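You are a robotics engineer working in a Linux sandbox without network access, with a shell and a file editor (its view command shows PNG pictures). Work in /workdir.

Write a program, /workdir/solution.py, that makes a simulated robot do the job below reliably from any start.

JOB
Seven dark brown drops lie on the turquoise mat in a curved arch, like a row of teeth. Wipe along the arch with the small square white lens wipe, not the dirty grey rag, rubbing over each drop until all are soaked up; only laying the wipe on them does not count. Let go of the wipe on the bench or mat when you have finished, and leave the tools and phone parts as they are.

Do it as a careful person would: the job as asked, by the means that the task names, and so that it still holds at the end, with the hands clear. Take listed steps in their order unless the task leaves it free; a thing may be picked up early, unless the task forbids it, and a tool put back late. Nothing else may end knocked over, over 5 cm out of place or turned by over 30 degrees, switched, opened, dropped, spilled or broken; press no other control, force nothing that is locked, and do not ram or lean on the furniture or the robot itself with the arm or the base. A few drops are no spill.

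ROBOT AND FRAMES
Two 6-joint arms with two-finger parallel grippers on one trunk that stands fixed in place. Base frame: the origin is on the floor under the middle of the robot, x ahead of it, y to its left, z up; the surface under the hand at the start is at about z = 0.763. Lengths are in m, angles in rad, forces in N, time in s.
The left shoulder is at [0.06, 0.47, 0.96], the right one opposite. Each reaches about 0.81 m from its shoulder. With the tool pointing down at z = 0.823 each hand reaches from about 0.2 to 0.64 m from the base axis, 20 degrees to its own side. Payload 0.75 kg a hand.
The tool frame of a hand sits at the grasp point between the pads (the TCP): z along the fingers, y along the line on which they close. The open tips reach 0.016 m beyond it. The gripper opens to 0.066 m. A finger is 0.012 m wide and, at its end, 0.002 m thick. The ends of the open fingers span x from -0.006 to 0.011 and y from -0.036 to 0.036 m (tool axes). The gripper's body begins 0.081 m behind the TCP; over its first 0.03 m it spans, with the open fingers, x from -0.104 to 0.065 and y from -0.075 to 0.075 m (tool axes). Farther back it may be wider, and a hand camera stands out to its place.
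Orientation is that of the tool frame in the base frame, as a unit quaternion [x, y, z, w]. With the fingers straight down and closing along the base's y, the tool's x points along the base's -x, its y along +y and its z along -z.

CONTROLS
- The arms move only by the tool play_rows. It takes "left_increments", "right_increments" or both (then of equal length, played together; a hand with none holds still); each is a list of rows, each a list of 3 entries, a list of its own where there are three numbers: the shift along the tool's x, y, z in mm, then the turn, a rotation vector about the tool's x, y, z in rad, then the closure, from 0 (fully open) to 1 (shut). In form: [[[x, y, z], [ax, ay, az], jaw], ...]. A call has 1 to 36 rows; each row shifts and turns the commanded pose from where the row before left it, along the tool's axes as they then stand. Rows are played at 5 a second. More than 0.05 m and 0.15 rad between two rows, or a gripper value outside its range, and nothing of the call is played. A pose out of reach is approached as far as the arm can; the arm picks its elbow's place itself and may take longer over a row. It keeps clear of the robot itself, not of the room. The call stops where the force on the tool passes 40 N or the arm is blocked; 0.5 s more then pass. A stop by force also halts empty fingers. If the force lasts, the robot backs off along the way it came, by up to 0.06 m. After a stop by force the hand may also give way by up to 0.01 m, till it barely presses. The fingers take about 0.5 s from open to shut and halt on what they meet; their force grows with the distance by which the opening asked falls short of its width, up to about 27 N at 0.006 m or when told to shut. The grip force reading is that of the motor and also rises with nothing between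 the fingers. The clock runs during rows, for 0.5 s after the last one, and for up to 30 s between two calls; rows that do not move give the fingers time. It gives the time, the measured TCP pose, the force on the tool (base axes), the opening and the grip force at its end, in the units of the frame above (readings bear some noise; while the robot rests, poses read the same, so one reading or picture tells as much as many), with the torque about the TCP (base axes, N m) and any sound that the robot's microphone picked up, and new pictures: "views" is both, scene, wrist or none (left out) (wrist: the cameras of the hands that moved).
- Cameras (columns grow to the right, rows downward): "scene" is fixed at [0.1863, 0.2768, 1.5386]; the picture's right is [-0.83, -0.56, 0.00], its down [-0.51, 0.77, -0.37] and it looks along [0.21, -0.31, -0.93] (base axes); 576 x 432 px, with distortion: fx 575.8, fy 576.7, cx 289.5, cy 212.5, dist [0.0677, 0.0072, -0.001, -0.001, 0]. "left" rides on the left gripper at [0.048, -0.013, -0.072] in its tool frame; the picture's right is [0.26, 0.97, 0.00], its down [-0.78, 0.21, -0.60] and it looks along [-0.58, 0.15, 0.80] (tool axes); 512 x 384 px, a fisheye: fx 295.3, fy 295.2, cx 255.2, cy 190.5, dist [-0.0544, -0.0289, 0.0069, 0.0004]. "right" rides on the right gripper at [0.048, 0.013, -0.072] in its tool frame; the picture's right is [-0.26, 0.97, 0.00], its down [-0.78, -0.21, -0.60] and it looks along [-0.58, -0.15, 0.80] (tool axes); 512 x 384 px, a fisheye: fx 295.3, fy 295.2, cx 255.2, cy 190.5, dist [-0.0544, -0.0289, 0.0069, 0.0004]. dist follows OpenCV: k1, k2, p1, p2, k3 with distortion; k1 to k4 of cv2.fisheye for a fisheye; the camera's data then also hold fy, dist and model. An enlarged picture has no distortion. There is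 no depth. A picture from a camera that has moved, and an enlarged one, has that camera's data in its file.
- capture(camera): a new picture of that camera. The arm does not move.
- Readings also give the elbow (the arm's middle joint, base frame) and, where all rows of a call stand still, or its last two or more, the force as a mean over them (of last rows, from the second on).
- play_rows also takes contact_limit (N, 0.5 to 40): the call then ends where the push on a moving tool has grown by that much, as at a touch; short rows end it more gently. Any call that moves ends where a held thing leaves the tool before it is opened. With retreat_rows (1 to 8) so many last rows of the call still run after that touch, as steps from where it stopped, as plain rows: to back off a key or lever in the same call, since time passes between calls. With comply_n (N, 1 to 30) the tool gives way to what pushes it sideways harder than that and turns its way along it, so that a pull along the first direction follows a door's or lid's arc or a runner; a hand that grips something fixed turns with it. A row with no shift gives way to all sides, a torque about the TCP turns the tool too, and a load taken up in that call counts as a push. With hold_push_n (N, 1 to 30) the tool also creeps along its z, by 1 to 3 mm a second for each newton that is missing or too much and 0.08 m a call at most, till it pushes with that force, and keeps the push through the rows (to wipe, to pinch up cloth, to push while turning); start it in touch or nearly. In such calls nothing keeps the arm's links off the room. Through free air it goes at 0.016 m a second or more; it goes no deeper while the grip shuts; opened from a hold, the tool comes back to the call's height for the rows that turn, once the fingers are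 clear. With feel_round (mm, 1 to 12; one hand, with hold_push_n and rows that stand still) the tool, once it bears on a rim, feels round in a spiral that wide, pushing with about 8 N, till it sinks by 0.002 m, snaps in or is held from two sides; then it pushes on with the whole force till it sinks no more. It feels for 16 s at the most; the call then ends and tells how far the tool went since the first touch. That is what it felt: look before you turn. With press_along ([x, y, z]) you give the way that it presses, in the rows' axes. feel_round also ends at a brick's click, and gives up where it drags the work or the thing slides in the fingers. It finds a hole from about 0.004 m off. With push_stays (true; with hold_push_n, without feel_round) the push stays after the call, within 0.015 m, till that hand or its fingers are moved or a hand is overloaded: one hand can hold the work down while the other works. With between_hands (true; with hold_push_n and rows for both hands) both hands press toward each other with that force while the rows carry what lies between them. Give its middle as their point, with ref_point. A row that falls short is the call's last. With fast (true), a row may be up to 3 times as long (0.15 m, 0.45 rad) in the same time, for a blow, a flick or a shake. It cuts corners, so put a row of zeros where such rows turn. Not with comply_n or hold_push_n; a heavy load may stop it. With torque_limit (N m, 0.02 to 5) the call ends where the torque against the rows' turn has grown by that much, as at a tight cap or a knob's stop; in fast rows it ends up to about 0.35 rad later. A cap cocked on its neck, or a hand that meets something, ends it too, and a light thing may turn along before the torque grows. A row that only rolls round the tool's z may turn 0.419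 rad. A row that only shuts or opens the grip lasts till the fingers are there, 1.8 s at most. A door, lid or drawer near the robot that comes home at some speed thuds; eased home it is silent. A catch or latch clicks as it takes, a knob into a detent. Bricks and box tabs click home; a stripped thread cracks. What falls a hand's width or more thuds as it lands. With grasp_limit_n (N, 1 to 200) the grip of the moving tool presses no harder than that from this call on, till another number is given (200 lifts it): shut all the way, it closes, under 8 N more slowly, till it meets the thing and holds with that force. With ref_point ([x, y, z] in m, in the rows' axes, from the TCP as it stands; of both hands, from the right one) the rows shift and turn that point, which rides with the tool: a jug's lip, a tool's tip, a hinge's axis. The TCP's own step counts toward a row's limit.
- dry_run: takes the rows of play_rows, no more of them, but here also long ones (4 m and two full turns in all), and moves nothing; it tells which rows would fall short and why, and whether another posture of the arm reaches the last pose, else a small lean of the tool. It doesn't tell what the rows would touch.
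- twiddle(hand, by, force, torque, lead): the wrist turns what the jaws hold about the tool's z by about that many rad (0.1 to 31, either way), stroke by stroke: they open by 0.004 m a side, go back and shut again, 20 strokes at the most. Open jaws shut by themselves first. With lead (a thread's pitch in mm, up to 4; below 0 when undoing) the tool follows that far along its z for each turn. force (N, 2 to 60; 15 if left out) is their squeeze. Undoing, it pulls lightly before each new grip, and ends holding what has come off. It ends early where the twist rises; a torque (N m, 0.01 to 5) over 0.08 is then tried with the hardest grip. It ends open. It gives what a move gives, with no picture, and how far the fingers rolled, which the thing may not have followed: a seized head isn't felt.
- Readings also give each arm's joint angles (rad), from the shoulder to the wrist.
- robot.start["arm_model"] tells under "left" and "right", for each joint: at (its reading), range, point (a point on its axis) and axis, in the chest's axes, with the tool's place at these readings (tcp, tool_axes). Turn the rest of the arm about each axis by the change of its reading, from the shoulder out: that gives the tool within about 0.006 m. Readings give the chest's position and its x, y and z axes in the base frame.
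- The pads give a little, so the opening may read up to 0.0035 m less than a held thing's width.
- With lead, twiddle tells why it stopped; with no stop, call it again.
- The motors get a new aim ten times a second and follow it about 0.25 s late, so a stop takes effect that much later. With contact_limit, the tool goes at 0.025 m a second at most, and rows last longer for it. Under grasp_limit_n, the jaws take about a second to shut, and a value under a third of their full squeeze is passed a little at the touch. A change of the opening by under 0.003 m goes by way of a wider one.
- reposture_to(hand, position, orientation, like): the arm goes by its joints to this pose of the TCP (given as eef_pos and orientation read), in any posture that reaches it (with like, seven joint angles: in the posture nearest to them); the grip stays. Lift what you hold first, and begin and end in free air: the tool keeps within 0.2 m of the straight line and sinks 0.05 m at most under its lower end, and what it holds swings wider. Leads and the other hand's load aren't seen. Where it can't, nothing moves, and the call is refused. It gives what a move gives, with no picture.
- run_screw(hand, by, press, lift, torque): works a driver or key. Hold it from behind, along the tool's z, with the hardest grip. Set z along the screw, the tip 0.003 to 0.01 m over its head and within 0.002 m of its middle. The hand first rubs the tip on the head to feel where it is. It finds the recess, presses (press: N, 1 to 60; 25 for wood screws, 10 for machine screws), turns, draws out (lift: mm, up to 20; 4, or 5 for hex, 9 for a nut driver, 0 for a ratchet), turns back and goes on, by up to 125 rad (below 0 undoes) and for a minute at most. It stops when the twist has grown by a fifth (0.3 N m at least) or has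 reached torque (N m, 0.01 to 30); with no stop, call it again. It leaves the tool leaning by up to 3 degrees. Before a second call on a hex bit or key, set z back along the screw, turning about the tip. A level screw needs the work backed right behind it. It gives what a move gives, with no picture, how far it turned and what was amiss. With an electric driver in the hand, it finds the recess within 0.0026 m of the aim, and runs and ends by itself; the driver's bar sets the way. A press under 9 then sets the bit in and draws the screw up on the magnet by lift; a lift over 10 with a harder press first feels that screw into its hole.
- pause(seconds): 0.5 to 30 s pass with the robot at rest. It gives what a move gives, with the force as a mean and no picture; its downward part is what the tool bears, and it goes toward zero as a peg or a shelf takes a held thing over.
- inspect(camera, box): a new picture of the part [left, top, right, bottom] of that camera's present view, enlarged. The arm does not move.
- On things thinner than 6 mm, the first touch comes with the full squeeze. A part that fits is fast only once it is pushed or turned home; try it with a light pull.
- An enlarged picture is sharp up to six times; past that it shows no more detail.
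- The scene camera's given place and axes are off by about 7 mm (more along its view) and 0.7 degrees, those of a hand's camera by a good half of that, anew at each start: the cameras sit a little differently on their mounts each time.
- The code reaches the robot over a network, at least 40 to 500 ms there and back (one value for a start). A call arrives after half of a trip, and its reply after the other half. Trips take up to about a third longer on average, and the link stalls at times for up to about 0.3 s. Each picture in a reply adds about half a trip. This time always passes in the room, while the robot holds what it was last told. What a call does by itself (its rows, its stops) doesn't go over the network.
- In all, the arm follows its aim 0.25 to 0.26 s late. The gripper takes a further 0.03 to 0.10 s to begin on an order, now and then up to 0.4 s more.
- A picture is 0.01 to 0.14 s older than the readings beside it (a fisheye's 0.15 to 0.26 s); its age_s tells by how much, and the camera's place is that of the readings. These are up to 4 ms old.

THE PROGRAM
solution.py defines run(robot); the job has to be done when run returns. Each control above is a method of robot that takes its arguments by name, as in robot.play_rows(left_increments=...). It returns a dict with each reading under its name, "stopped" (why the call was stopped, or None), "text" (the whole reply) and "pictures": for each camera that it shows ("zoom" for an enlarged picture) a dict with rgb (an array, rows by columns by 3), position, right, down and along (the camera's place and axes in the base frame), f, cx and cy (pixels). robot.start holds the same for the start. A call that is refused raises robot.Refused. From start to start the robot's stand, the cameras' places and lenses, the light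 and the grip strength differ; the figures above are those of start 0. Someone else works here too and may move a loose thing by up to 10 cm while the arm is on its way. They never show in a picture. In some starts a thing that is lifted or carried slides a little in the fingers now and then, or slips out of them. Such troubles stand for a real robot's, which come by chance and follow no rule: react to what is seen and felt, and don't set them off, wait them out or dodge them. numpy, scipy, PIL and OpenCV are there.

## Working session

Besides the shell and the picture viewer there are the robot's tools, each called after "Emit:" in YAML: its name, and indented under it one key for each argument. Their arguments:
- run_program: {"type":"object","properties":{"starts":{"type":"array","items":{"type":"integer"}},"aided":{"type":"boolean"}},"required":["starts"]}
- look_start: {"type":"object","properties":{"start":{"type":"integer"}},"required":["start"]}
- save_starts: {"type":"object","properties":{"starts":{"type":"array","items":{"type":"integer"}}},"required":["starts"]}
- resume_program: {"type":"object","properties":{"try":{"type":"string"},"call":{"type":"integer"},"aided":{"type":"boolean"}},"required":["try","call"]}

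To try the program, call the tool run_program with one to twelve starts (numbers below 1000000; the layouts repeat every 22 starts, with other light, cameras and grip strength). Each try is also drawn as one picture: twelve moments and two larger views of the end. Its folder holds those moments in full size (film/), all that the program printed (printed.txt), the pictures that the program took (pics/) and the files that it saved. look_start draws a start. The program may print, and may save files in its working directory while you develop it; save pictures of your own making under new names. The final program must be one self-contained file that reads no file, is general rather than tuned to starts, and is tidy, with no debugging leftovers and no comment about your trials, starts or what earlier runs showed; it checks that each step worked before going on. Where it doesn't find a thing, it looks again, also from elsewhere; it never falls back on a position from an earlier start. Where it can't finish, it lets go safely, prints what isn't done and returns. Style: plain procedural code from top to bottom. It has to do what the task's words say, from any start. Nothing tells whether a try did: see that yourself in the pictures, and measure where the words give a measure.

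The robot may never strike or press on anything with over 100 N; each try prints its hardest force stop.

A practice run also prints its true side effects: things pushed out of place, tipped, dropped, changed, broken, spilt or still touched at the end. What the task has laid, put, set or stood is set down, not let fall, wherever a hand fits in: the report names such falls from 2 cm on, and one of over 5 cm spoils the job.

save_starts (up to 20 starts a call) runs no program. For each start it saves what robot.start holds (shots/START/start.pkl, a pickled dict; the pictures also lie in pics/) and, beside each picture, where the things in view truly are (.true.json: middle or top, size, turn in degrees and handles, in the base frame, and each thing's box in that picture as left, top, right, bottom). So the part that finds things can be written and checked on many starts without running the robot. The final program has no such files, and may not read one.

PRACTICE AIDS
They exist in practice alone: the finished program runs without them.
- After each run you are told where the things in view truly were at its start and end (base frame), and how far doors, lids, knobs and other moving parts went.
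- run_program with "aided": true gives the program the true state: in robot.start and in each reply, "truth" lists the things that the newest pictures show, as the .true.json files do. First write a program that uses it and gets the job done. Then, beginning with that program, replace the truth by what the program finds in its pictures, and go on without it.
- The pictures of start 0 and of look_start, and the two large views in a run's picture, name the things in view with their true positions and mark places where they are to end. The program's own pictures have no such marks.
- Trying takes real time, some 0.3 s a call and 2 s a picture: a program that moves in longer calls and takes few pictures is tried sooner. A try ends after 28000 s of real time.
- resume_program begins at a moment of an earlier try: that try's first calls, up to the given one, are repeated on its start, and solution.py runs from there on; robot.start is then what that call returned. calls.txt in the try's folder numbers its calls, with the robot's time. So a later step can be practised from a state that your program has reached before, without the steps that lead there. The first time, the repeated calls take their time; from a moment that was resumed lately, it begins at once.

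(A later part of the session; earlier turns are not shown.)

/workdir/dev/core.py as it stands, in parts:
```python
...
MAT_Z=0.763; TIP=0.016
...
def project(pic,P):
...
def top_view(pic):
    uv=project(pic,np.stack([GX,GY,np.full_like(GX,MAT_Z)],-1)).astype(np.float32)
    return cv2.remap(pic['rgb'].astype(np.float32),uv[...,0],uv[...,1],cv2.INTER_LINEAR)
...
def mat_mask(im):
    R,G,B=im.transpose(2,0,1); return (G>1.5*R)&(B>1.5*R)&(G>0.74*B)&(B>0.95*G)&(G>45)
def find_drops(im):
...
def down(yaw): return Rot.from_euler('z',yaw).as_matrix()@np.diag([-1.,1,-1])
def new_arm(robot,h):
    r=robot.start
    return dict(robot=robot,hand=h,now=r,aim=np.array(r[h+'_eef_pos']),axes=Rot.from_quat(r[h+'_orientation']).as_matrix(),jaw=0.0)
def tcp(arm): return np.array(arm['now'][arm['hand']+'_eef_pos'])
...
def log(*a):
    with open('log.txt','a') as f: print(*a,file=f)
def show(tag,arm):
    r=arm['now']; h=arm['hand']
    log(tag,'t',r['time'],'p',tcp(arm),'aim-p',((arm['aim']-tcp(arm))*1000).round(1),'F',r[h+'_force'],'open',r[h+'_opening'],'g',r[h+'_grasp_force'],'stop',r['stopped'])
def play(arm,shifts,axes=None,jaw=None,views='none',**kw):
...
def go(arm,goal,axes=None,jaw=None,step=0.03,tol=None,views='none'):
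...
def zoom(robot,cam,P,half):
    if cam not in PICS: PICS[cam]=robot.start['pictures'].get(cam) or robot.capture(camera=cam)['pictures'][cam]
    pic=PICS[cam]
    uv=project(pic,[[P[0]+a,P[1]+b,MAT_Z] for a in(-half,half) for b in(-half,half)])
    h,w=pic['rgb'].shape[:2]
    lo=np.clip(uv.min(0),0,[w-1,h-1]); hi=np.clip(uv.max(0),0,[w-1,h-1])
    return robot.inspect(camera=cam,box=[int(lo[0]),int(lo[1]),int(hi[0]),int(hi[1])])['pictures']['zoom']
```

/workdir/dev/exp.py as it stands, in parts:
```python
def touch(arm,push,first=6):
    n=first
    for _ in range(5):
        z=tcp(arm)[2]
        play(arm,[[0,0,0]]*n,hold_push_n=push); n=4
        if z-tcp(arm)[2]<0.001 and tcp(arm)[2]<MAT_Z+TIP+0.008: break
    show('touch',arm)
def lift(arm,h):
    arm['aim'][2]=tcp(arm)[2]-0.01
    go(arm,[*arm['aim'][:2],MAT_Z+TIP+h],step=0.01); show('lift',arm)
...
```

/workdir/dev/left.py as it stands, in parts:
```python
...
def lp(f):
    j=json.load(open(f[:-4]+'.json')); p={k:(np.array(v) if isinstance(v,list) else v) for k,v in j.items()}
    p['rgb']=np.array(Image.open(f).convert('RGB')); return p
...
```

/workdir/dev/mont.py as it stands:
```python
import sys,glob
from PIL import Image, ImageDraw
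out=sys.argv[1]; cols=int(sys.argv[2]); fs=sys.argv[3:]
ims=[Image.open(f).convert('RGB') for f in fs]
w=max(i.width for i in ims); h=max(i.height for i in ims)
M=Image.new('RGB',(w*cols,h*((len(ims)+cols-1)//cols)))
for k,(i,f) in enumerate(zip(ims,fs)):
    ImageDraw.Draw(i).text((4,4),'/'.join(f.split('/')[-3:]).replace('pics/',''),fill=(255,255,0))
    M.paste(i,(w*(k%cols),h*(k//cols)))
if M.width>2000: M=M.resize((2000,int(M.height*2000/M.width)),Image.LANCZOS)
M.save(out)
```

View /tmp/m.png

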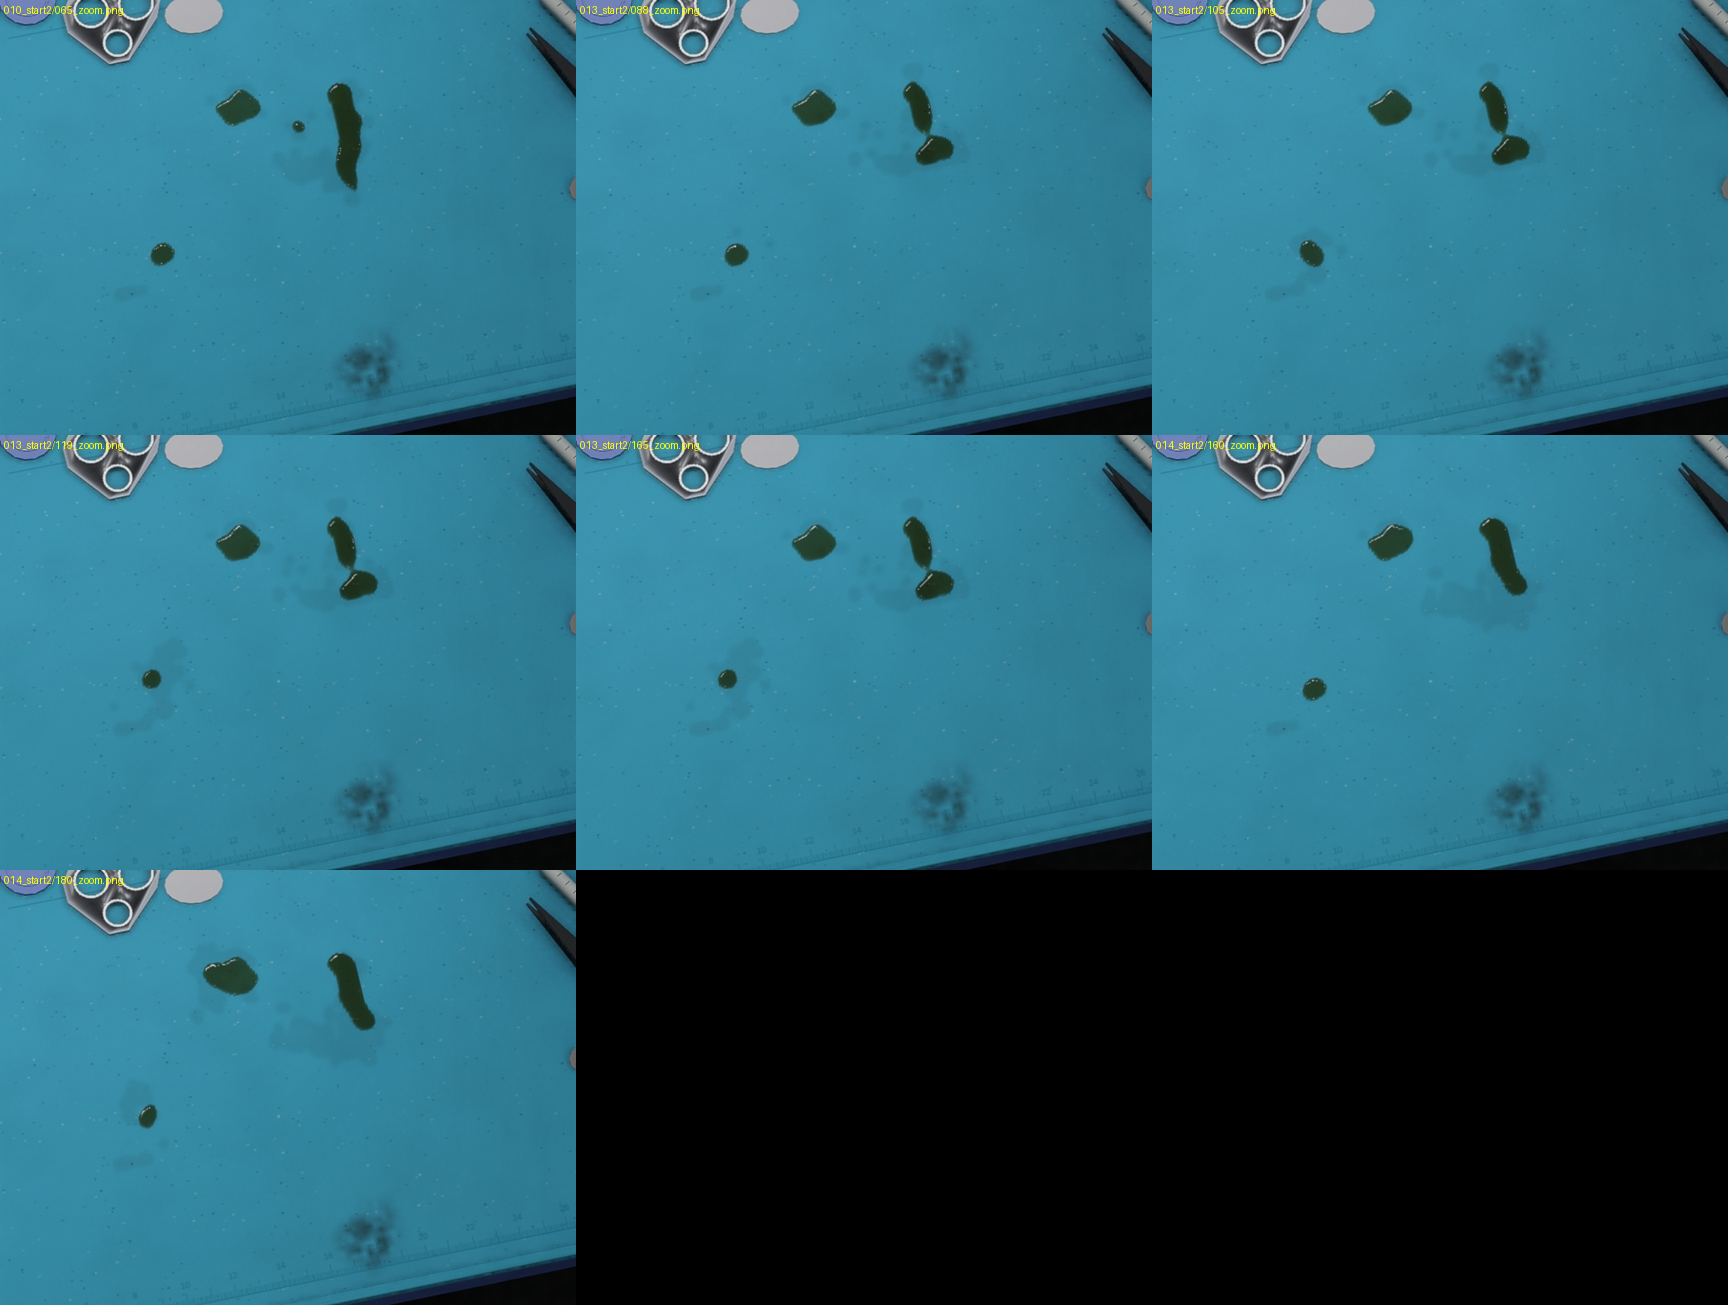

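```bash
cd /workdir; sed -n 24,34p runs/015_start1/calls.txt | cut -c1-200; python3 - <<'E'
import sys; sys.path.insert(0,'dev')
from left import *
D=find_drops(top_view(lp('runs/015_start1/pics/000_scene.png'))); print(D, D.mean(0))
T=np.array([(0.3943,0.1111),(0.4203,0.1046),(0.4376,0.0877),(0.445,0.0626),(0.4376,0.0391),(0.420,0.0197),(0.3949,0.0139)])+[-0.05,0.05]
print(T.mean(0), D.mean(0)-T.mean(0))
E
```

```text
24 42.0 s inspect
25 44.3 s play_rows
26 45.1 s play_rows
27 45.9 s play_rows
28 47.8 s play_rows
29 49.2 s play_rows
30 50.6 s play_rows
31 55.8 s play_rows
32 61.8 s play_rows
33 68.0 s play_rows
34 74.1 s play_rows
[[0.3554 0.0482]
 [0.3557 0.1484]
 [0.3814 0.0539]
 [0.3819 0.141 ]
 [0.3991 0.0739]
 [0.3996 0.1234]
 [0.407  0.0979]] [0.3829 0.0981]
[0.3714 0.1127] [ 0.0115 -0.0146]
```

```bash
cd /workdir; cat > dev/chase.py <<'E'
def puddles(pic,c,half=0.11,res=0.00033):
    n=int(2*half/res); gx,gy=np.meshgrid(c[0]+half-res*np.arange(n),c[1]+half-res*np.arange(n),indexing='ij')
    uv=project(pic,np.stack([gx,gy,np.full_like(gx,MAT_Z)],-1)).astype(np.float32)
    im=cv2.remap(pic['rgb'].astype(np.float32),uv[...,0],uv[...,1],cv2.INTER_LINEAR)
    mat=mat_mask(im); m=np.median(im[mat],0); R,G,B=im.transpose(2,0,1)
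    d=((B<0.6*m[2])&(G<0.75*m[1])&(G>1.05*B)&(G>R)).astype(np.uint8)
    out=[]
    for k in cv2.findContours(cv2.morphologyEx(d,cv2.MORPH_CLOSE,np.ones((5,5))),cv2.RETR_EXTERNAL,cv2.CHAIN_APPROX_NONE)[0]:
        a=cv2.contourArea(k)*(res*1000)**2
        if a>1.5:
            M=cv2.moments(k); msk=cv2.drawContours(np.zeros_like(d),[k],-1,1,-1)
            ring=(cv2.dilate(msk,np.ones((19,19)))-cv2.dilate(msk,np.ones((7,7))))>0
            if mat[ring].mean()<0.7: continue
            col=np.median(im[(msk&d)>0],0)
            g=np.where(d>0,G,col[1])[msk>0]; od=np.mean(-2.2*np.log(g/np.median(G[ring&mat])))
            out.append((a*(od/2.55)**1.56,a,c[0]+half-res*M['m01']/M['m00'],c[1]+half-res*M['m10']/M['m00']))
    return np.array(sorted(out,reverse=True)).reshape(-1,4)
def resample(P,step):
    P=np.asarray(P,float); s=np.r_[0,np.cumsum(np.linalg.norm(np.diff(P,axis=0),axis=1))]
    t=np.linspace(0,s[-1],max(2,int(np.ceil(s[-1]/step))+1))
    return np.stack([np.interp(t,s,P[:,k]) for k in range(P.shape[1])],-1)
def stroke(L,P,push,step=0.007,lead=0.012):
    Q=resample([tcp(L)[:2],*P],step); T=np.diff(Q,axis=0); T/=np.linalg.norm(T,axis=1)[:,None]+1e-9
    A=Q[1:]+lead*T
    R=resample([L['aim'][:2],*A],step)
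    d=[[*x,0] for x in np.diff(R,axis=0)]
    for i in range(0,len(d),36):
        play(L,d[i:i+36],**(dict(hold_push_n=push) if push else {}))
        if L['now']['stopped']: break
    show('stroke err %s'%((tcp(L)[:2]-Q[-1])*1000).round(1),L)
def land(L,p,push):
    go(L,[*p,0.82],down(0)); go(L,[*p,0.792],tol=0.004); touch(L,push)
def survey(L,c,mid,off,tag):
    go(L,[c[0]-0.02,c[1]+0.12,0.92]); P=puddles(zoom(L['robot'],'scene',mid+off,0.11),mid+off); P[:,2:]-=off
    log('SURVEY',tag,'t',L['now']['time'],'vol',round(P[:,0].sum()),[[round(a),round(b),round(x,3),round(y,3)] for a,b,x,y in P.tolist()]); return P
E
cat > dev/e10.py <<'E'
def run(robot):
    L=new_arm(robot,'left'); L['jaw']=1.0
    c=np.array([0.34,0.24]); mid=np.array([0.345,0.14]); off=np.array([0.0115,-0.0146])
    P=survey(L,c,mid,off,'start')
    def near(P,p):
        Q=P[P[:,0]>0.3*P[0,0]]; return Q[np.argmin(np.linalg.norm(Q[:,2:]-p,axis=1)),2:]
    p=near(P,[0.3275,0.157]); u=np.array([0,1.])
    land(L,p-0.025*u,2); stroke(L,[p+0.05*u],2,step=0.002); robot.capture(camera='left'); lift(L,0.05); P=survey(L,c,mid,off,'slow')
    p=near(P,p+0.02*u)
    land(L,p-0.025*u,2); stroke(L,[p+0.05*u],2,step=0.009); lift(L,0.05); P=survey(L,c,mid,off,'quick')
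    p=near(P,p+0.02*u)
    land(L,p,2); t=np.linspace(0,1,200)[:,None]; a=t*2*np.pi*5
    stroke(L,p+0.012*np.minimum(1,8*t)*np.hstack([np.cos(a),np.sin(a)])+t*np.array([-0.03,0]),2,lead=0.008); lift(L,0.05); P=survey(L,c,mid,off,'circles')
    p=near(P,[0.3965,0.117])
    land(L,p,2); robot.capture(camera='left')
    for k in range(5):
        lift(L,0.015); go(L,[*p,0.787],tol=0.004); touch(L,2,first=4)
    lift(L,0.05); P=survey(L,c,mid,off,'dab')
    p=near(P,[0.3965,0.117]); u=np.array([-1.,0])
    land(L,p-0.015*u,2); stroke(L,[p+0.06*u],2,step=0.003); robot.capture(camera='left'); lift(L,0.05); P=survey(L,c,mid,off,'slow -x')
E
cat dev/core.py dev/exp.py dev/chase.py dev/e10.py > solution.py
```

```text
(no output)
```

Emit:
resume_program:
  try: "015_start1"
  call: 24
  aided: true

```text
start 1: the program ran to its end; ended at 157 s after 78 calls; force stops 1, the hardest at 40 N; side effects: wipe is still touched; picture: runs/016_start1/film.png
truly, at the start (base frame, m): lens wipe middle [0.34, 0.24, 0.764], its own corners [[0.315, 0.292, 0.767], [0.293, 0.207, 0.763], [0.365, 0.189, 0.764], [0.386, 0.274, 0.766]], 100% lying open; steel spatula middle [0.308, -0.054, 0.765], turned 54.0 degrees; black tweezers arm middle [0.346, -0.049, 0.767], turned to 3.0 degrees (shut 3.0, open 0.0); black tweezers middle [0.353, -0.045, 0.764], turned 29.0 degrees; glue syringe plunger middle [0.367, -0.057, 0.766], slid to 0.0 (shut 0.0, open 0.019); glue syringe middle [0.399, -0.039, 0.766], turned -150.0 degrees; glue crumb middle [0.297, -0.119, 0.764], turned -90.0 degrees; steel spudger middle [0.392, -0.08, 0.766], turned 23.0 degrees; tape scrap middle [0.44, -0.014, 0.763], turned -90.0 degrees; flux syringe plunger middle [0.337,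 -0.14, 0.766], slid to 0.0 (shut 0.0, open 0.019); flux syringe middle [0.374, -0.129, 0.766], turned -164.0 degrees; crumpled tape middle [0.469, 0.019, 0.773], turned -91.0 degrees; memory card middle [0.461, 0.066, 0.763], turned -90.0 degrees; plastic disc middle [0.441, 0.12, 0.763], turned -90.0 degrees; spray pump middle [0.585, 0.427, 0.924], slid to -0.0 (shut 0.0, open 0.006); thermal pad middle [0.479, 0.072, 0.768], turned -90.0 degrees
truly, at the end (base frame, m): lens wipe middle [0.323, 0.359, 0.896], its own corners [[0.327, 0.354, 0.884], [0.325, 0.355, 0.899], [0.327, 0.356, 0.899], [0.326, 0.363, 0.892]], 7% lying open; flux syringe plunger middle [0.337, -0.14, 0.766], slid to 0.0 (shut 0.0, open 0.019); glue crumb middle [0.297, -0.119, 0.764], turned -90.0 degrees; flux syringe middle [0.374, -0.129, 0.766], turned -164.0 degrees; steel tweezers arm middle [0.363, -0.158, 0.767], turned to 3.0 degrees (shut 3.0, open 0.0); steel tweezers middle [0.369, -0.156, 0.764], turned 16.0 degrees; data plug middle [0.291, -0.18, 0.768], turned 165.0 degrees; steel spatula middle [0.308, -0.054, 0.765], turned 54.0 degrees; black tweezers arm middle [0.346, -0.049, 0.767], turned to 3.0 degrees (shut 3.0, open 0.0); black tweezers middle [0.353, -0.045, 0.764], turned 29.0 degrees; glue syringe plunger middle [0.367, -0.057, 0.766], slid to 0.0 (shut 0.0, open 0.019); abrasive pad middle [0.308, -0.213, 0.767], turned -91.0 degrees; back film middle [0.369, -0.196, 0.766], turned -90.0 degrees; steel spudger middle [0.392, -0.08, 0.766], turned 23.0 degrees; glue syringe middle [0.399, -0.039, 0.766], turned -150.0 degrees; film tab middle [0.347, 0.336, 0.76], turned -90.0 degrees
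truly, parts that move: black tweezers arm turns from 3 (shut) to 0 (open) degrees: 3 at the start, 3 to 3 on the way, 3 at the end; glue syringe plunger slides from 0 (shut) to 19 (open) mm: 0 at the start, 0 to 0 on the way, 0 at the end; flux syringe plunger slides from 0 (shut) to 19 (open) mm: 0 at the start, 0 to 0 on the way, 0 at the end; spray pump slides from 0 (shut) to 6 (open) mm: -0 at the start, -0 to -0 on the way, -0 at the end; steel tweezers arm turns from 3 (shut) to 0 (open) degrees: 3 at the start, 3 to 3 on the way, 3 at the end
```

```bash
cd /workdir; grep -E "SURVEY|STOP|stroke" runs/016_start1/log.txt | cut -c1-330; ls runs/016_start1/pics | grep png; python3 dev/mont.py /tmp/m.png 3 runs/016_start1/pics/*zoom.png runs/016_start1/pics/*left.png
```

```text
SURVEY start t 42.9 vol 277 [[98, 208, 0.396, 0.117], [97, 176, 0.327, 0.156], [71, 253, 0.436, 0.235], [8, 18, 0.354, 0.077], [3, 7, 0.375, 0.066]]
stroke err [4.9 1.3] t 62.4 p [0.3322 0.2076 0.781 ] aim-p [-5.  10.7  1.6] F [7.6, -17.5, 9.1] open 0.0014 g 29.1 stop None
SURVEY slow t 66.1 vol 223 [[100, 208, 0.396, 0.117], [72, 252, 0.436, 0.235], [27, 57, 0.33, 0.157], [14, 27, 0.314, 0.213], [8, 17, 0.354, 0.077], [3, 8, 0.375, 0.066]]
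stroke err [1.9 0.4] t 76.7 p [0.398  0.1672 0.7813] aim-p [-2.  11.6  3. ] F [10.2, -20.0, 10.0] open 0.0014 g 28.9 stop None
SURVEY quick t 80.8 vol 181 [[72, 252, 0.436, 0.235], [54, 142, 0.396, 0.116], [26, 56, 0.33, 0.157], [13, 25, 0.314, 0.213], [8, 18, 0.354, 0.077], [3, 10, 0.376, 0.139], [3, 7, 0.377, 0.16], [2, 6, 0.375, 0.066]]
STOP stopped in row 13 (left hand): the force on the tool passed its limit at 40 N (the readings are from after the stop); the commanded pose is now the measured one time: 93.8
stroke err [18.6 -8.5] t 93.8 p [0.397  0.1077 0.7812] aim-p [0. 0. 0.] F [-2.6, 3.3, 2.6] open 0.0014 g 29.2 stop stopped in row 13 (left hand): the force on the tool passed its limit at 40 N (the readings are from after the stop); the commanded pose is now the measured one
SURVEY circles t 98.3 vol 153 [[72, 253, 0.436, 0.235], [26, 56, 0.33, 0.157], [25, 79, 0.396, 0.116], [13, 26, 0.314, 0.213], [8, 17, 0.354, 0.077], [4, 14, 0.376, 0.14], [3, 8, 0.378, 0.16], [2, 6, 0.375, 0.066]]
SURVEY dab t 137.8 vol 192 [[72, 253, 0.436, 0.235], [62, 158, 0.396, 0.116], [26, 56, 0.33, 0.157], [13, 25, 0.314, 0.213], [8, 17, 0.354, 0.077], [6, 17, 0.376, 0.14], [3, 8, 0.378, 0.16], [2, 6, 0.375, 0.066]]
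stroke err [ 6.1 -2.1] t 152.0 p [0.3424 0.1141 0.7816] aim-p [-18.1   2.2 -11.2] F [19.2, -10.8, 9.2] open 0.0014 g 28.2 stop None
SURVEY slow -x t 156.4 vol 176 [[72, 251, 0.436, 0.235], [43, 118, 0.396, 0.116], [26, 56, 0.33, 0.157], [13, 26, 0.314, 0.213], [8, 18, 0.354, 0.077], [6, 17, 0.376, 0.14], [3, 9, 0.378, 0.16], [3, 10, 0.356, 0.112], [2, 6, 0.375, 0.066]]
031_zoom.png
034_scene.png
035_zoom.png
046_left.png
050_zoom.png
061_zoom.png
075_zoom.png
084_left.png
114_zoom.png
122_left.png
126_zoom.png
```

View /tmp/m.png

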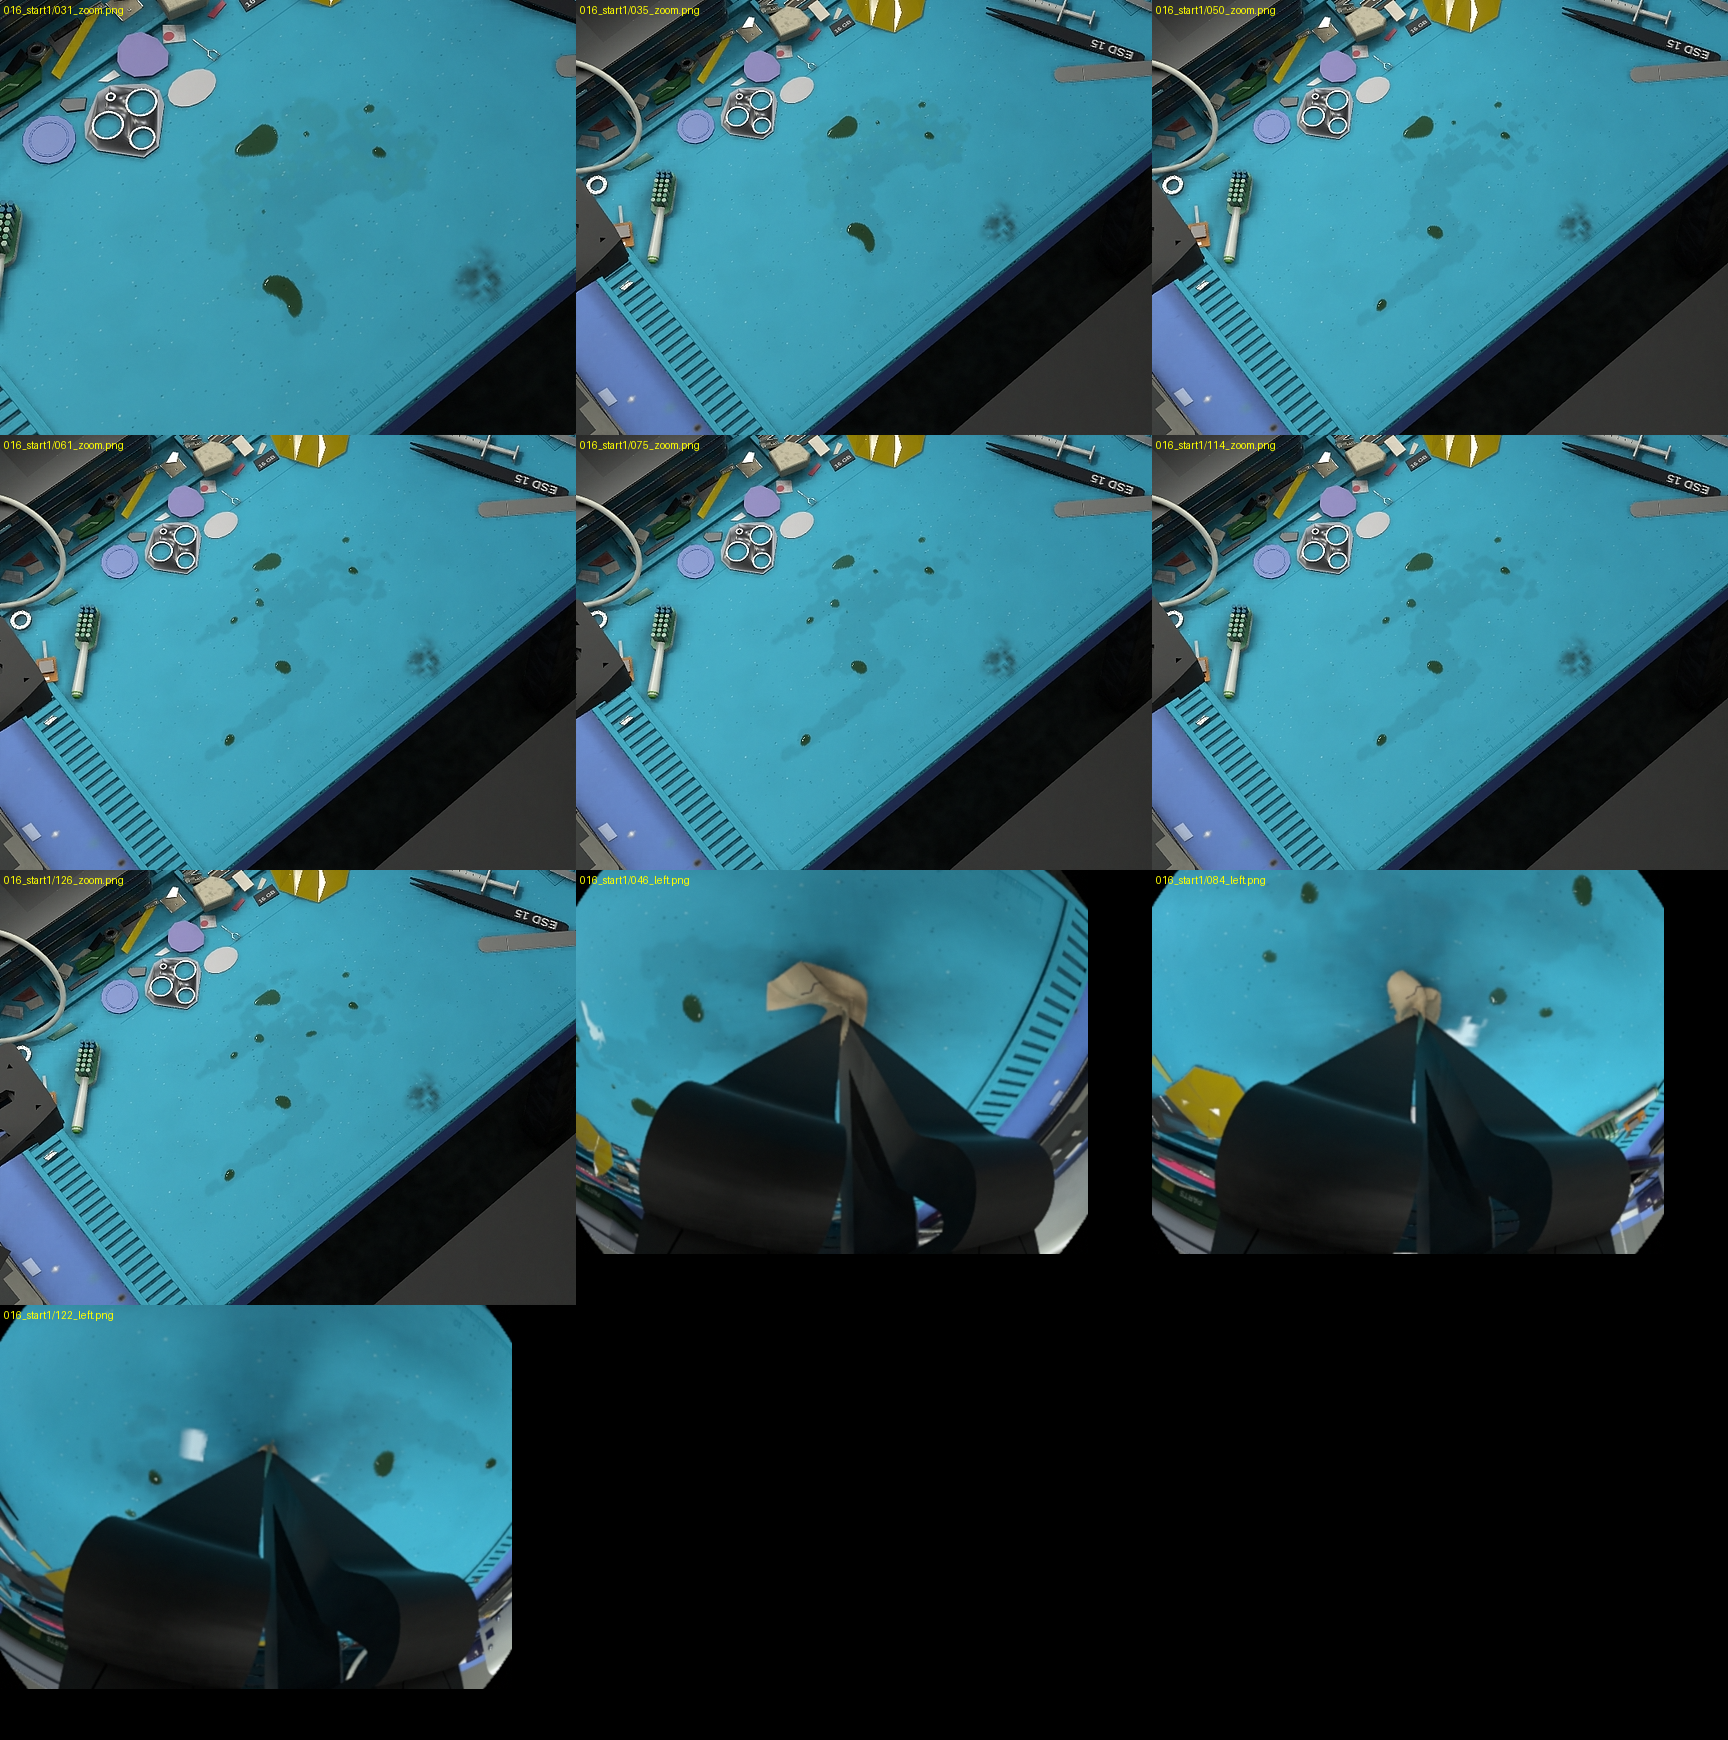

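```bash
cd /workdir; cat > dev/enh.py <<'E'
import sys,numpy as np,cv2
from PIL import Image,ImageDraw
out=sys.argv[1]; fs=sys.argv[2:]
ims=[np.array(Image.open(f).convert('RGB')).astype(np.float32) for f in fs]
T=[]
for a,f in zip(ims,fs):
    R,G,B=a.transpose(2,0,1); mat=((G>1.5*R)&(B>1.5*R)&(B>0.95*G)&(G>90))
    yy,xx=np.mgrid[:a.shape[0],:a.shape[1]]/500.
    X=np.stack([xx**i*yy**j for i in range(4) for j in range(4-i)],-1)
    w=mat.copy()
    for _ in range(4):
        co=np.linalg.lstsq(X[w],a[w],rcond=None)[0]; bg=X@co
        w=mat&(a[...,2]>0.985*bg[...,2])&(a[...,2]<1.04*bg[...,2])
    r=cv2.GaussianBlur(a/np.maximum(bg,1).astype(np.float32),(0,0),0.8)
    im=Image.fromarray(np.clip(200+(r-1)*1100,0,255).astype(np.uint8)); ImageDraw.Draw(im).text((4,4),f[-30:],fill=(255,0,0)); T.append(im)
w,h=T[0].size; c=min(3,len(T)); M=Image.new('RGB',(w*c,h*((len(T)+c-1)//c)))
for k,t in enumerate(T): M.paste(t,(w*(k%c),h*(k//c)))
M.save(out)
E
python3 dev/enh.py /tmp/m.png runs/016_start1/pics/{035,050,061,075,114,126}_zoom.png
```

```text
(no output)
```

View /tmp/m.png

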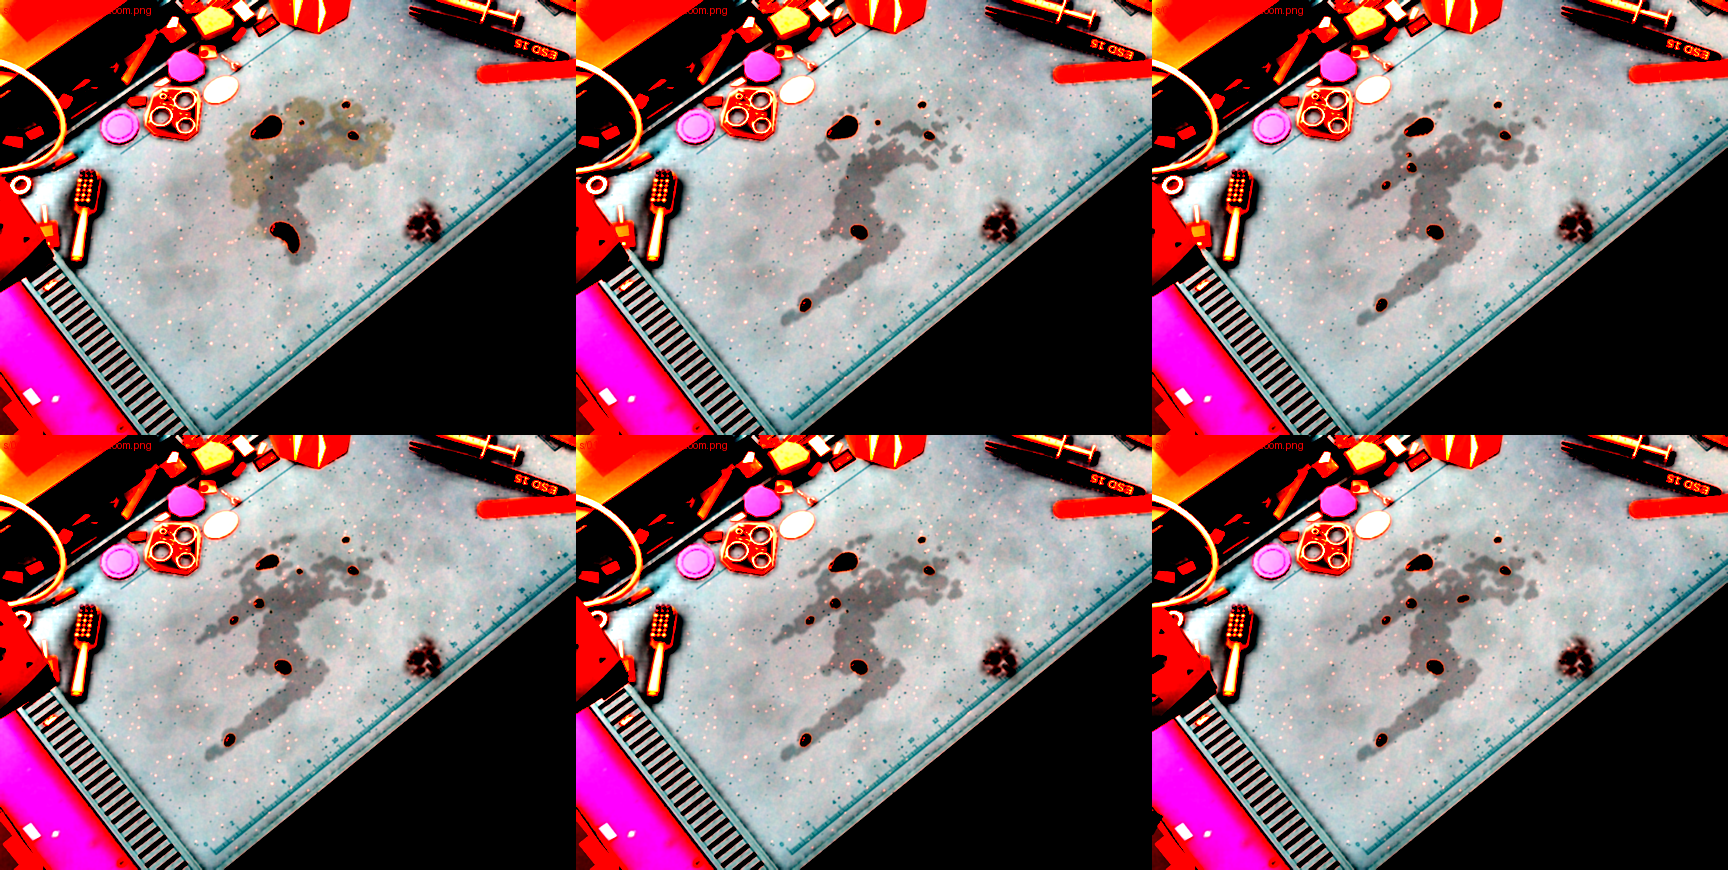

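```bash
cd /workdir; sed -n 30,42p runs/009_start2/calls.txt; grep -v wipe runs/009_start2/log.txt | tail -12 | cut -c1-160; python3 - <<'E'
import sys; sys.path.insert(0,'dev')
from left import *
D=find_drops(top_view(lp('runs/009_start2/pics/000_scene.png')))
T=np.array([(0.3943,0.1111),(0.4203,0.1046),(0.4376,0.0877),(0.445,0.0626),(0.4376,0.0391),(0.420,0.0197),(0.3949,0.0139)])+[0,0.05]
print(len(D), D.mean(0)-T.mean(0))
E
```

```text
30 37.1 s inspect
31 39.0 s play_rows
32 39.2 s inspect
33 40.5 s play_rows
34 42.2 s play_rows
35 45.2 s play_rows
36 45.4 s inspect
37 66.3 s pause
38 66.5 s inspect
PINCHED 0
lim t 18.8 p [0.3779 0.2252 0.7988] aim-p [ 4.4 -4.3 10.2] F [0.8, -0.8, -8.9] open 0.0016 g 4.9 stop None
drag t 23.3 p [0.4175 0.193  0.7972] aim-p [-1.1 -3.  -4.6] F [-13.4, 11.1, 1.9] open 0.0016 g 4.8 stop None
drag t 25.6 p [0.416  0.173  0.7959] aim-p [ 0.4 -3.  -3.3] F [-14.1, 12.7, 2.2] open 0.0016 g 4.7 stop None
drag t 27.7 p [0.4164 0.1535 0.7956] aim-p [-0.  -3.5 -3. ] F [-12.9, 13.1, 2.4] open 0.0016 g 3.9 stop None
drag t 30.0 p [0.4173 0.1341 0.7952] aim-p [-0.9 -4.1 -2.6] F [-13.7, 13.3, 1.8] open 0.0016 g 4.2 stop None
drag t 32.3 p [0.4177 0.1138 0.7959] aim-p [-1.3 -3.8 -3.3] F [-14.5, 15.7, 2.3] open 0.0016 g 4.4 stop None
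drag t 34.6 p [0.4179 0.0939 0.7938] aim-p [-1.5 -3.9 -1.2] F [-13.6, 17.4, 2.5] open 0.0016 g 4.4 stop None
drag t 36.8 p [0.4176 0.0739 0.7943] aim-p [-1.2 -3.9 -1.7] F [-15.9, 17.9, 2.3] open 0.0016 g 4.4 stop None
drag t 39.0 p [0.4183 0.0543 0.7944] aim-p [-1.9 -4.3 -1.8] F [-17.0, 19.0, 1.5] open 0.0016 g 4.1 stop None
lift t 42.2 p [0.4136 0.0587 0.8143] aim-p [ 2.8 -8.7 14.7] F [-1.3, 2.9, -9.2] open 0.0457 g 0.0 stop None
away t 45.2 p [0.3729 0.3591 0.922 ] aim-p [-2.9  0.9 -2. ] F [13.5, -5.3, -1.6] open 0.0457 g 0.1 stop None
7 [0.0152 0.012 ]
```

```bash
cd /workdir; cat > dev/e11.py <<'E'
def drag(L,P,z,step=0.004):
    R=resample([L['aim'],*[[*p,z] for p in P]],step); d=list(np.diff(R,axis=0))
    for i in range(0,len(d),36): play(L,d[i:i+36])
    show('drag',L)
def run(robot):
    L=new_arm(robot,'left'); L['jaw']=1.0; L['aim']+=[-0.0019,-0.0043,-0.0018]; L['axes']=down(0)
    c=np.array([0.39,0.24]); mid=np.array([0.395,0.13]); off=np.array([0.0152,0.012]); z=0.7925
    robot.capture(camera='left')
    drag(L,[(0.416,0.025),(0.405,0.01),(0.385,0.003),(0.365,0.01),(0.352,0.03),(0.35,0.06)],z); robot.capture(camera='left'); robot.capture(camera='right')
    drag(L,[(0.35,0.22)],z); robot.capture(camera='left'); robot.capture(camera='right')
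    go(L,[0.35,0.24,0.88],step=0.01); survey(L,c,mid,off,'U')
    go(L,[0.42,0.0,0.88]); go(L,[0.42,0.015,0.85],step=0.01); go(L,[0.42,0.06,z],step=0.005); robot.capture(camera='left'); robot.capture(camera='right')
    drag(L,[(0.42,0.17),(0.39,0.22),(0.37,0.25)],z-0.003); robot.capture(camera='left'); robot.capture(camera='right')
    go(L,[0.37,0.26,0.88],step=0.01); survey(L,c,mid,off,'back')
    go(L,[0.42,0.0,0.88]); go(L,[0.42,0.015,0.85],step=0.01); go(L,[0.42,0.06,z],step=0.005)
    drag(L,[(0.42,0.17),(0.39,0.22),(0.37,0.25)],z-0.006); robot.capture(camera='left')
    go(L,[0.37,0.26,0.88],step=0.01); survey(L,c,mid,off,'back2')
E
cat dev/core.py dev/exp.py dev/chase.py dev/e11.py > solution.py
```

```text
(no output)
```

Emit:
resume_program:
  try: "009_start2"
  call: 32

```text
start 2: the program ran to its end; ended at 110 s after 33 calls; force stops 0; side effects: wipe is still touched; picture: runs/017_start2/film.png
truly, at the start (base frame, m): lens wipe middle [0.39, 0.24, 0.764], its own corners [[0.365, 0.292, 0.767], [0.343, 0.206, 0.763], [0.415, 0.189, 0.764], [0.436, 0.274, 0.766]], 100% lying open; steel spatula middle [0.358, -0.054, 0.765], turned 54.0 degrees; new screen middle [0.443, 0.38, 0.769], turned -178.0 degrees; spray pump middle [0.635, 0.427, 0.924], slid to -0.0 (shut 0.0, open 0.006); open phone frame middle [0.435, 0.378, 0.765], turned 179.0 degrees; black tweezers arm middle [0.396, -0.049, 0.767], turned to 3.0 degrees (shut 3.0, open 0.0); backlight panel middle [0.427, 0.375, 0.761], turned -177.0 degrees; film tab middle [0.397, 0.336, 0.76], turned -90.0 degrees; black tweezers middle [0.403, -0.045, 0.764], turned 29.0 degrees; glue crumb middle [0.347, -0.119, 0.764], turned -90.0 degrees; glue syringe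 plunger middle [0.417, -0.058, 0.766], slid to 0.0 (shut 0.0, open 0.019); charging port flex middle [0.484, 0.266, 0.766], turned -118.0 degrees; contact strip middle [0.344, 0.427, 0.76], turned -90.0 degrees; contact strip middle [0.338, 0.429, 0.76], turned -90.0 degrees; glue syringe middle [0.449, -0.039, 0.766], turned -150.0 degrees; tape wad middle [0.341, 0.442, 0.761], turned -90.0 degrees
truly, at the end (base frame, m): lens wipe middle [0.419, 0.398, 0.901], its own corners [[0.406, 0.388, 0.895], [0.404, 0.383, 0.899], [0.43, 0.388, 0.888], [0.434, 0.391, 0.884]], 12% lying open; flux syringe plunger middle [0.387, -0.14, 0.766], slid to 0.0 (shut 0.0, open 0.019); glue crumb middle [0.347, -0.119, 0.764], turned -90.0 degrees; flux syringe middle [0.424, -0.129, 0.766], turned -164.0 degrees; steel tweezers arm middle [0.413, -0.158, 0.767], turned to 3.0 degrees (shut 3.0, open 0.0); steel tweezers middle [0.419, -0.156, 0.764], turned 16.0 degrees; data plug middle [0.341, -0.181, 0.768], turned 165.0 degrees; steel spatula middle [0.358, -0.054, 0.765], turned 54.0 degrees; black tweezers arm middle [0.396, -0.049, 0.767], turned to 3.0 degrees (shut 3.0, open 0.0); black tweezers middle [0.403, -0.045, 0.764], turned 29.0 degrees; glue syringe plunger middle [0.417, -0.058, 0.766], slid to 0.0 (shut 0.0, open 0.019); abrasive pad middle [0.358, -0.213, 0.767], turned -91.0 degrees; back film middle [0.419, -0.196, 0.766], turned -90.0 degrees; steel spudger middle [0.442, -0.08, 0.766], turned 23.0 degrees; glue syringe middle [0.449, -0.039, 0.766], turned -150.0 degrees; new screen middle [0.443, 0.38, 0.769], turned -178.0 degrees
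truly, parts that move: spray pump slides from 0 (shut) to 6 (open) mm: -0 at the start, -0 to -0 on the way, -0 at the end; black tweezers arm turns from 3 (shut) to 0 (open) degrees: 3 at the start, 3 to 3 on the way, 3 at the end; glue syringe plunger slides from 0 (shut) to 19 (open) mm: 0 at the start, 0 to 0 on the way, 0 at the end; flux syringe plunger slides from 0 (shut) to 19 (open) mm: 0 at the start, 0 to 0 on the way, 0 at the end; steel tweezers arm turns from 3 (shut) to 0 (open) degrees: 3 at the start, 3 to 3 on the way, 3 at the end
```

```bash
cd /workdir; grep -E "SURVEY|STOP|drag" runs/017_start2/log.txt | cut -c1-330; python3 dev/mont.py /tmp/m.png 4 runs/017_start2/pics/*left.png runs/017_start2/pics/*right.png;  python3 dev/enh.py /tmp/m2.png $(ls runs/017_start2/pics/*zoom.png | tail -3)
```

```text
drag t 42.0 p [0.4182 0.0301 0.7944] aim-p [-68.2  29.9  -1.9] F [-17.7, 25.1, 1.9] open 0.0017 g 4.5 stop None
drag t 52.2 p [0.412  0.1858 0.782 ] aim-p [-62.   34.2  10.5] F [14.7, -12.8, -7.5] open 0.0017 g 4.6 stop None
SURVEY U t 57.1 vol 203 [[57, 80, 0.398, 0.184], [54, 131, 0.444, 0.113], [25, 162, 0.483, 0.234], [21, 40, 0.423, 0.182], [18, 45, 0.423, 0.14], [13, 31, 0.425, 0.16], [9, 28, 0.44, 0.051], [7, 18, 0.426, 0.063]]
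drag t 78.8 p [0.4194 0.2939 0.791 ] aim-p [-49.4 -43.9  -1.5] F [14.8, -8.0, -6.5] open 0.0017 g 4.7 stop None
SURVEY back t 83.7 vol 188 [[59, 80, 0.398, 0.184], [33, 90, 0.444, 0.114], [25, 165, 0.484, 0.234], [23, 40, 0.423, 0.182], [20, 50, 0.423, 0.139], [13, 30, 0.424, 0.16], [9, 29, 0.44, 0.052], [7, 17, 0.426, 0.063]]
drag t 105.0 p [0.4189 0.2942 0.7888] aim-p [-48.9 -44.2  -2.3] F [14.3, -8.6, -7.0] open 0.0017 g 4.4 stop None
SURVEY back2 t 109.6 vol 183 [[58, 80, 0.398, 0.184], [33, 93, 0.445, 0.115], [23, 41, 0.423, 0.182], [20, 52, 0.423, 0.14], [19, 148, 0.483, 0.234], [13, 30, 0.424, 0.16], [9, 28, 0.44, 0.051], [7, 17, 0.426, 0.063]]
```

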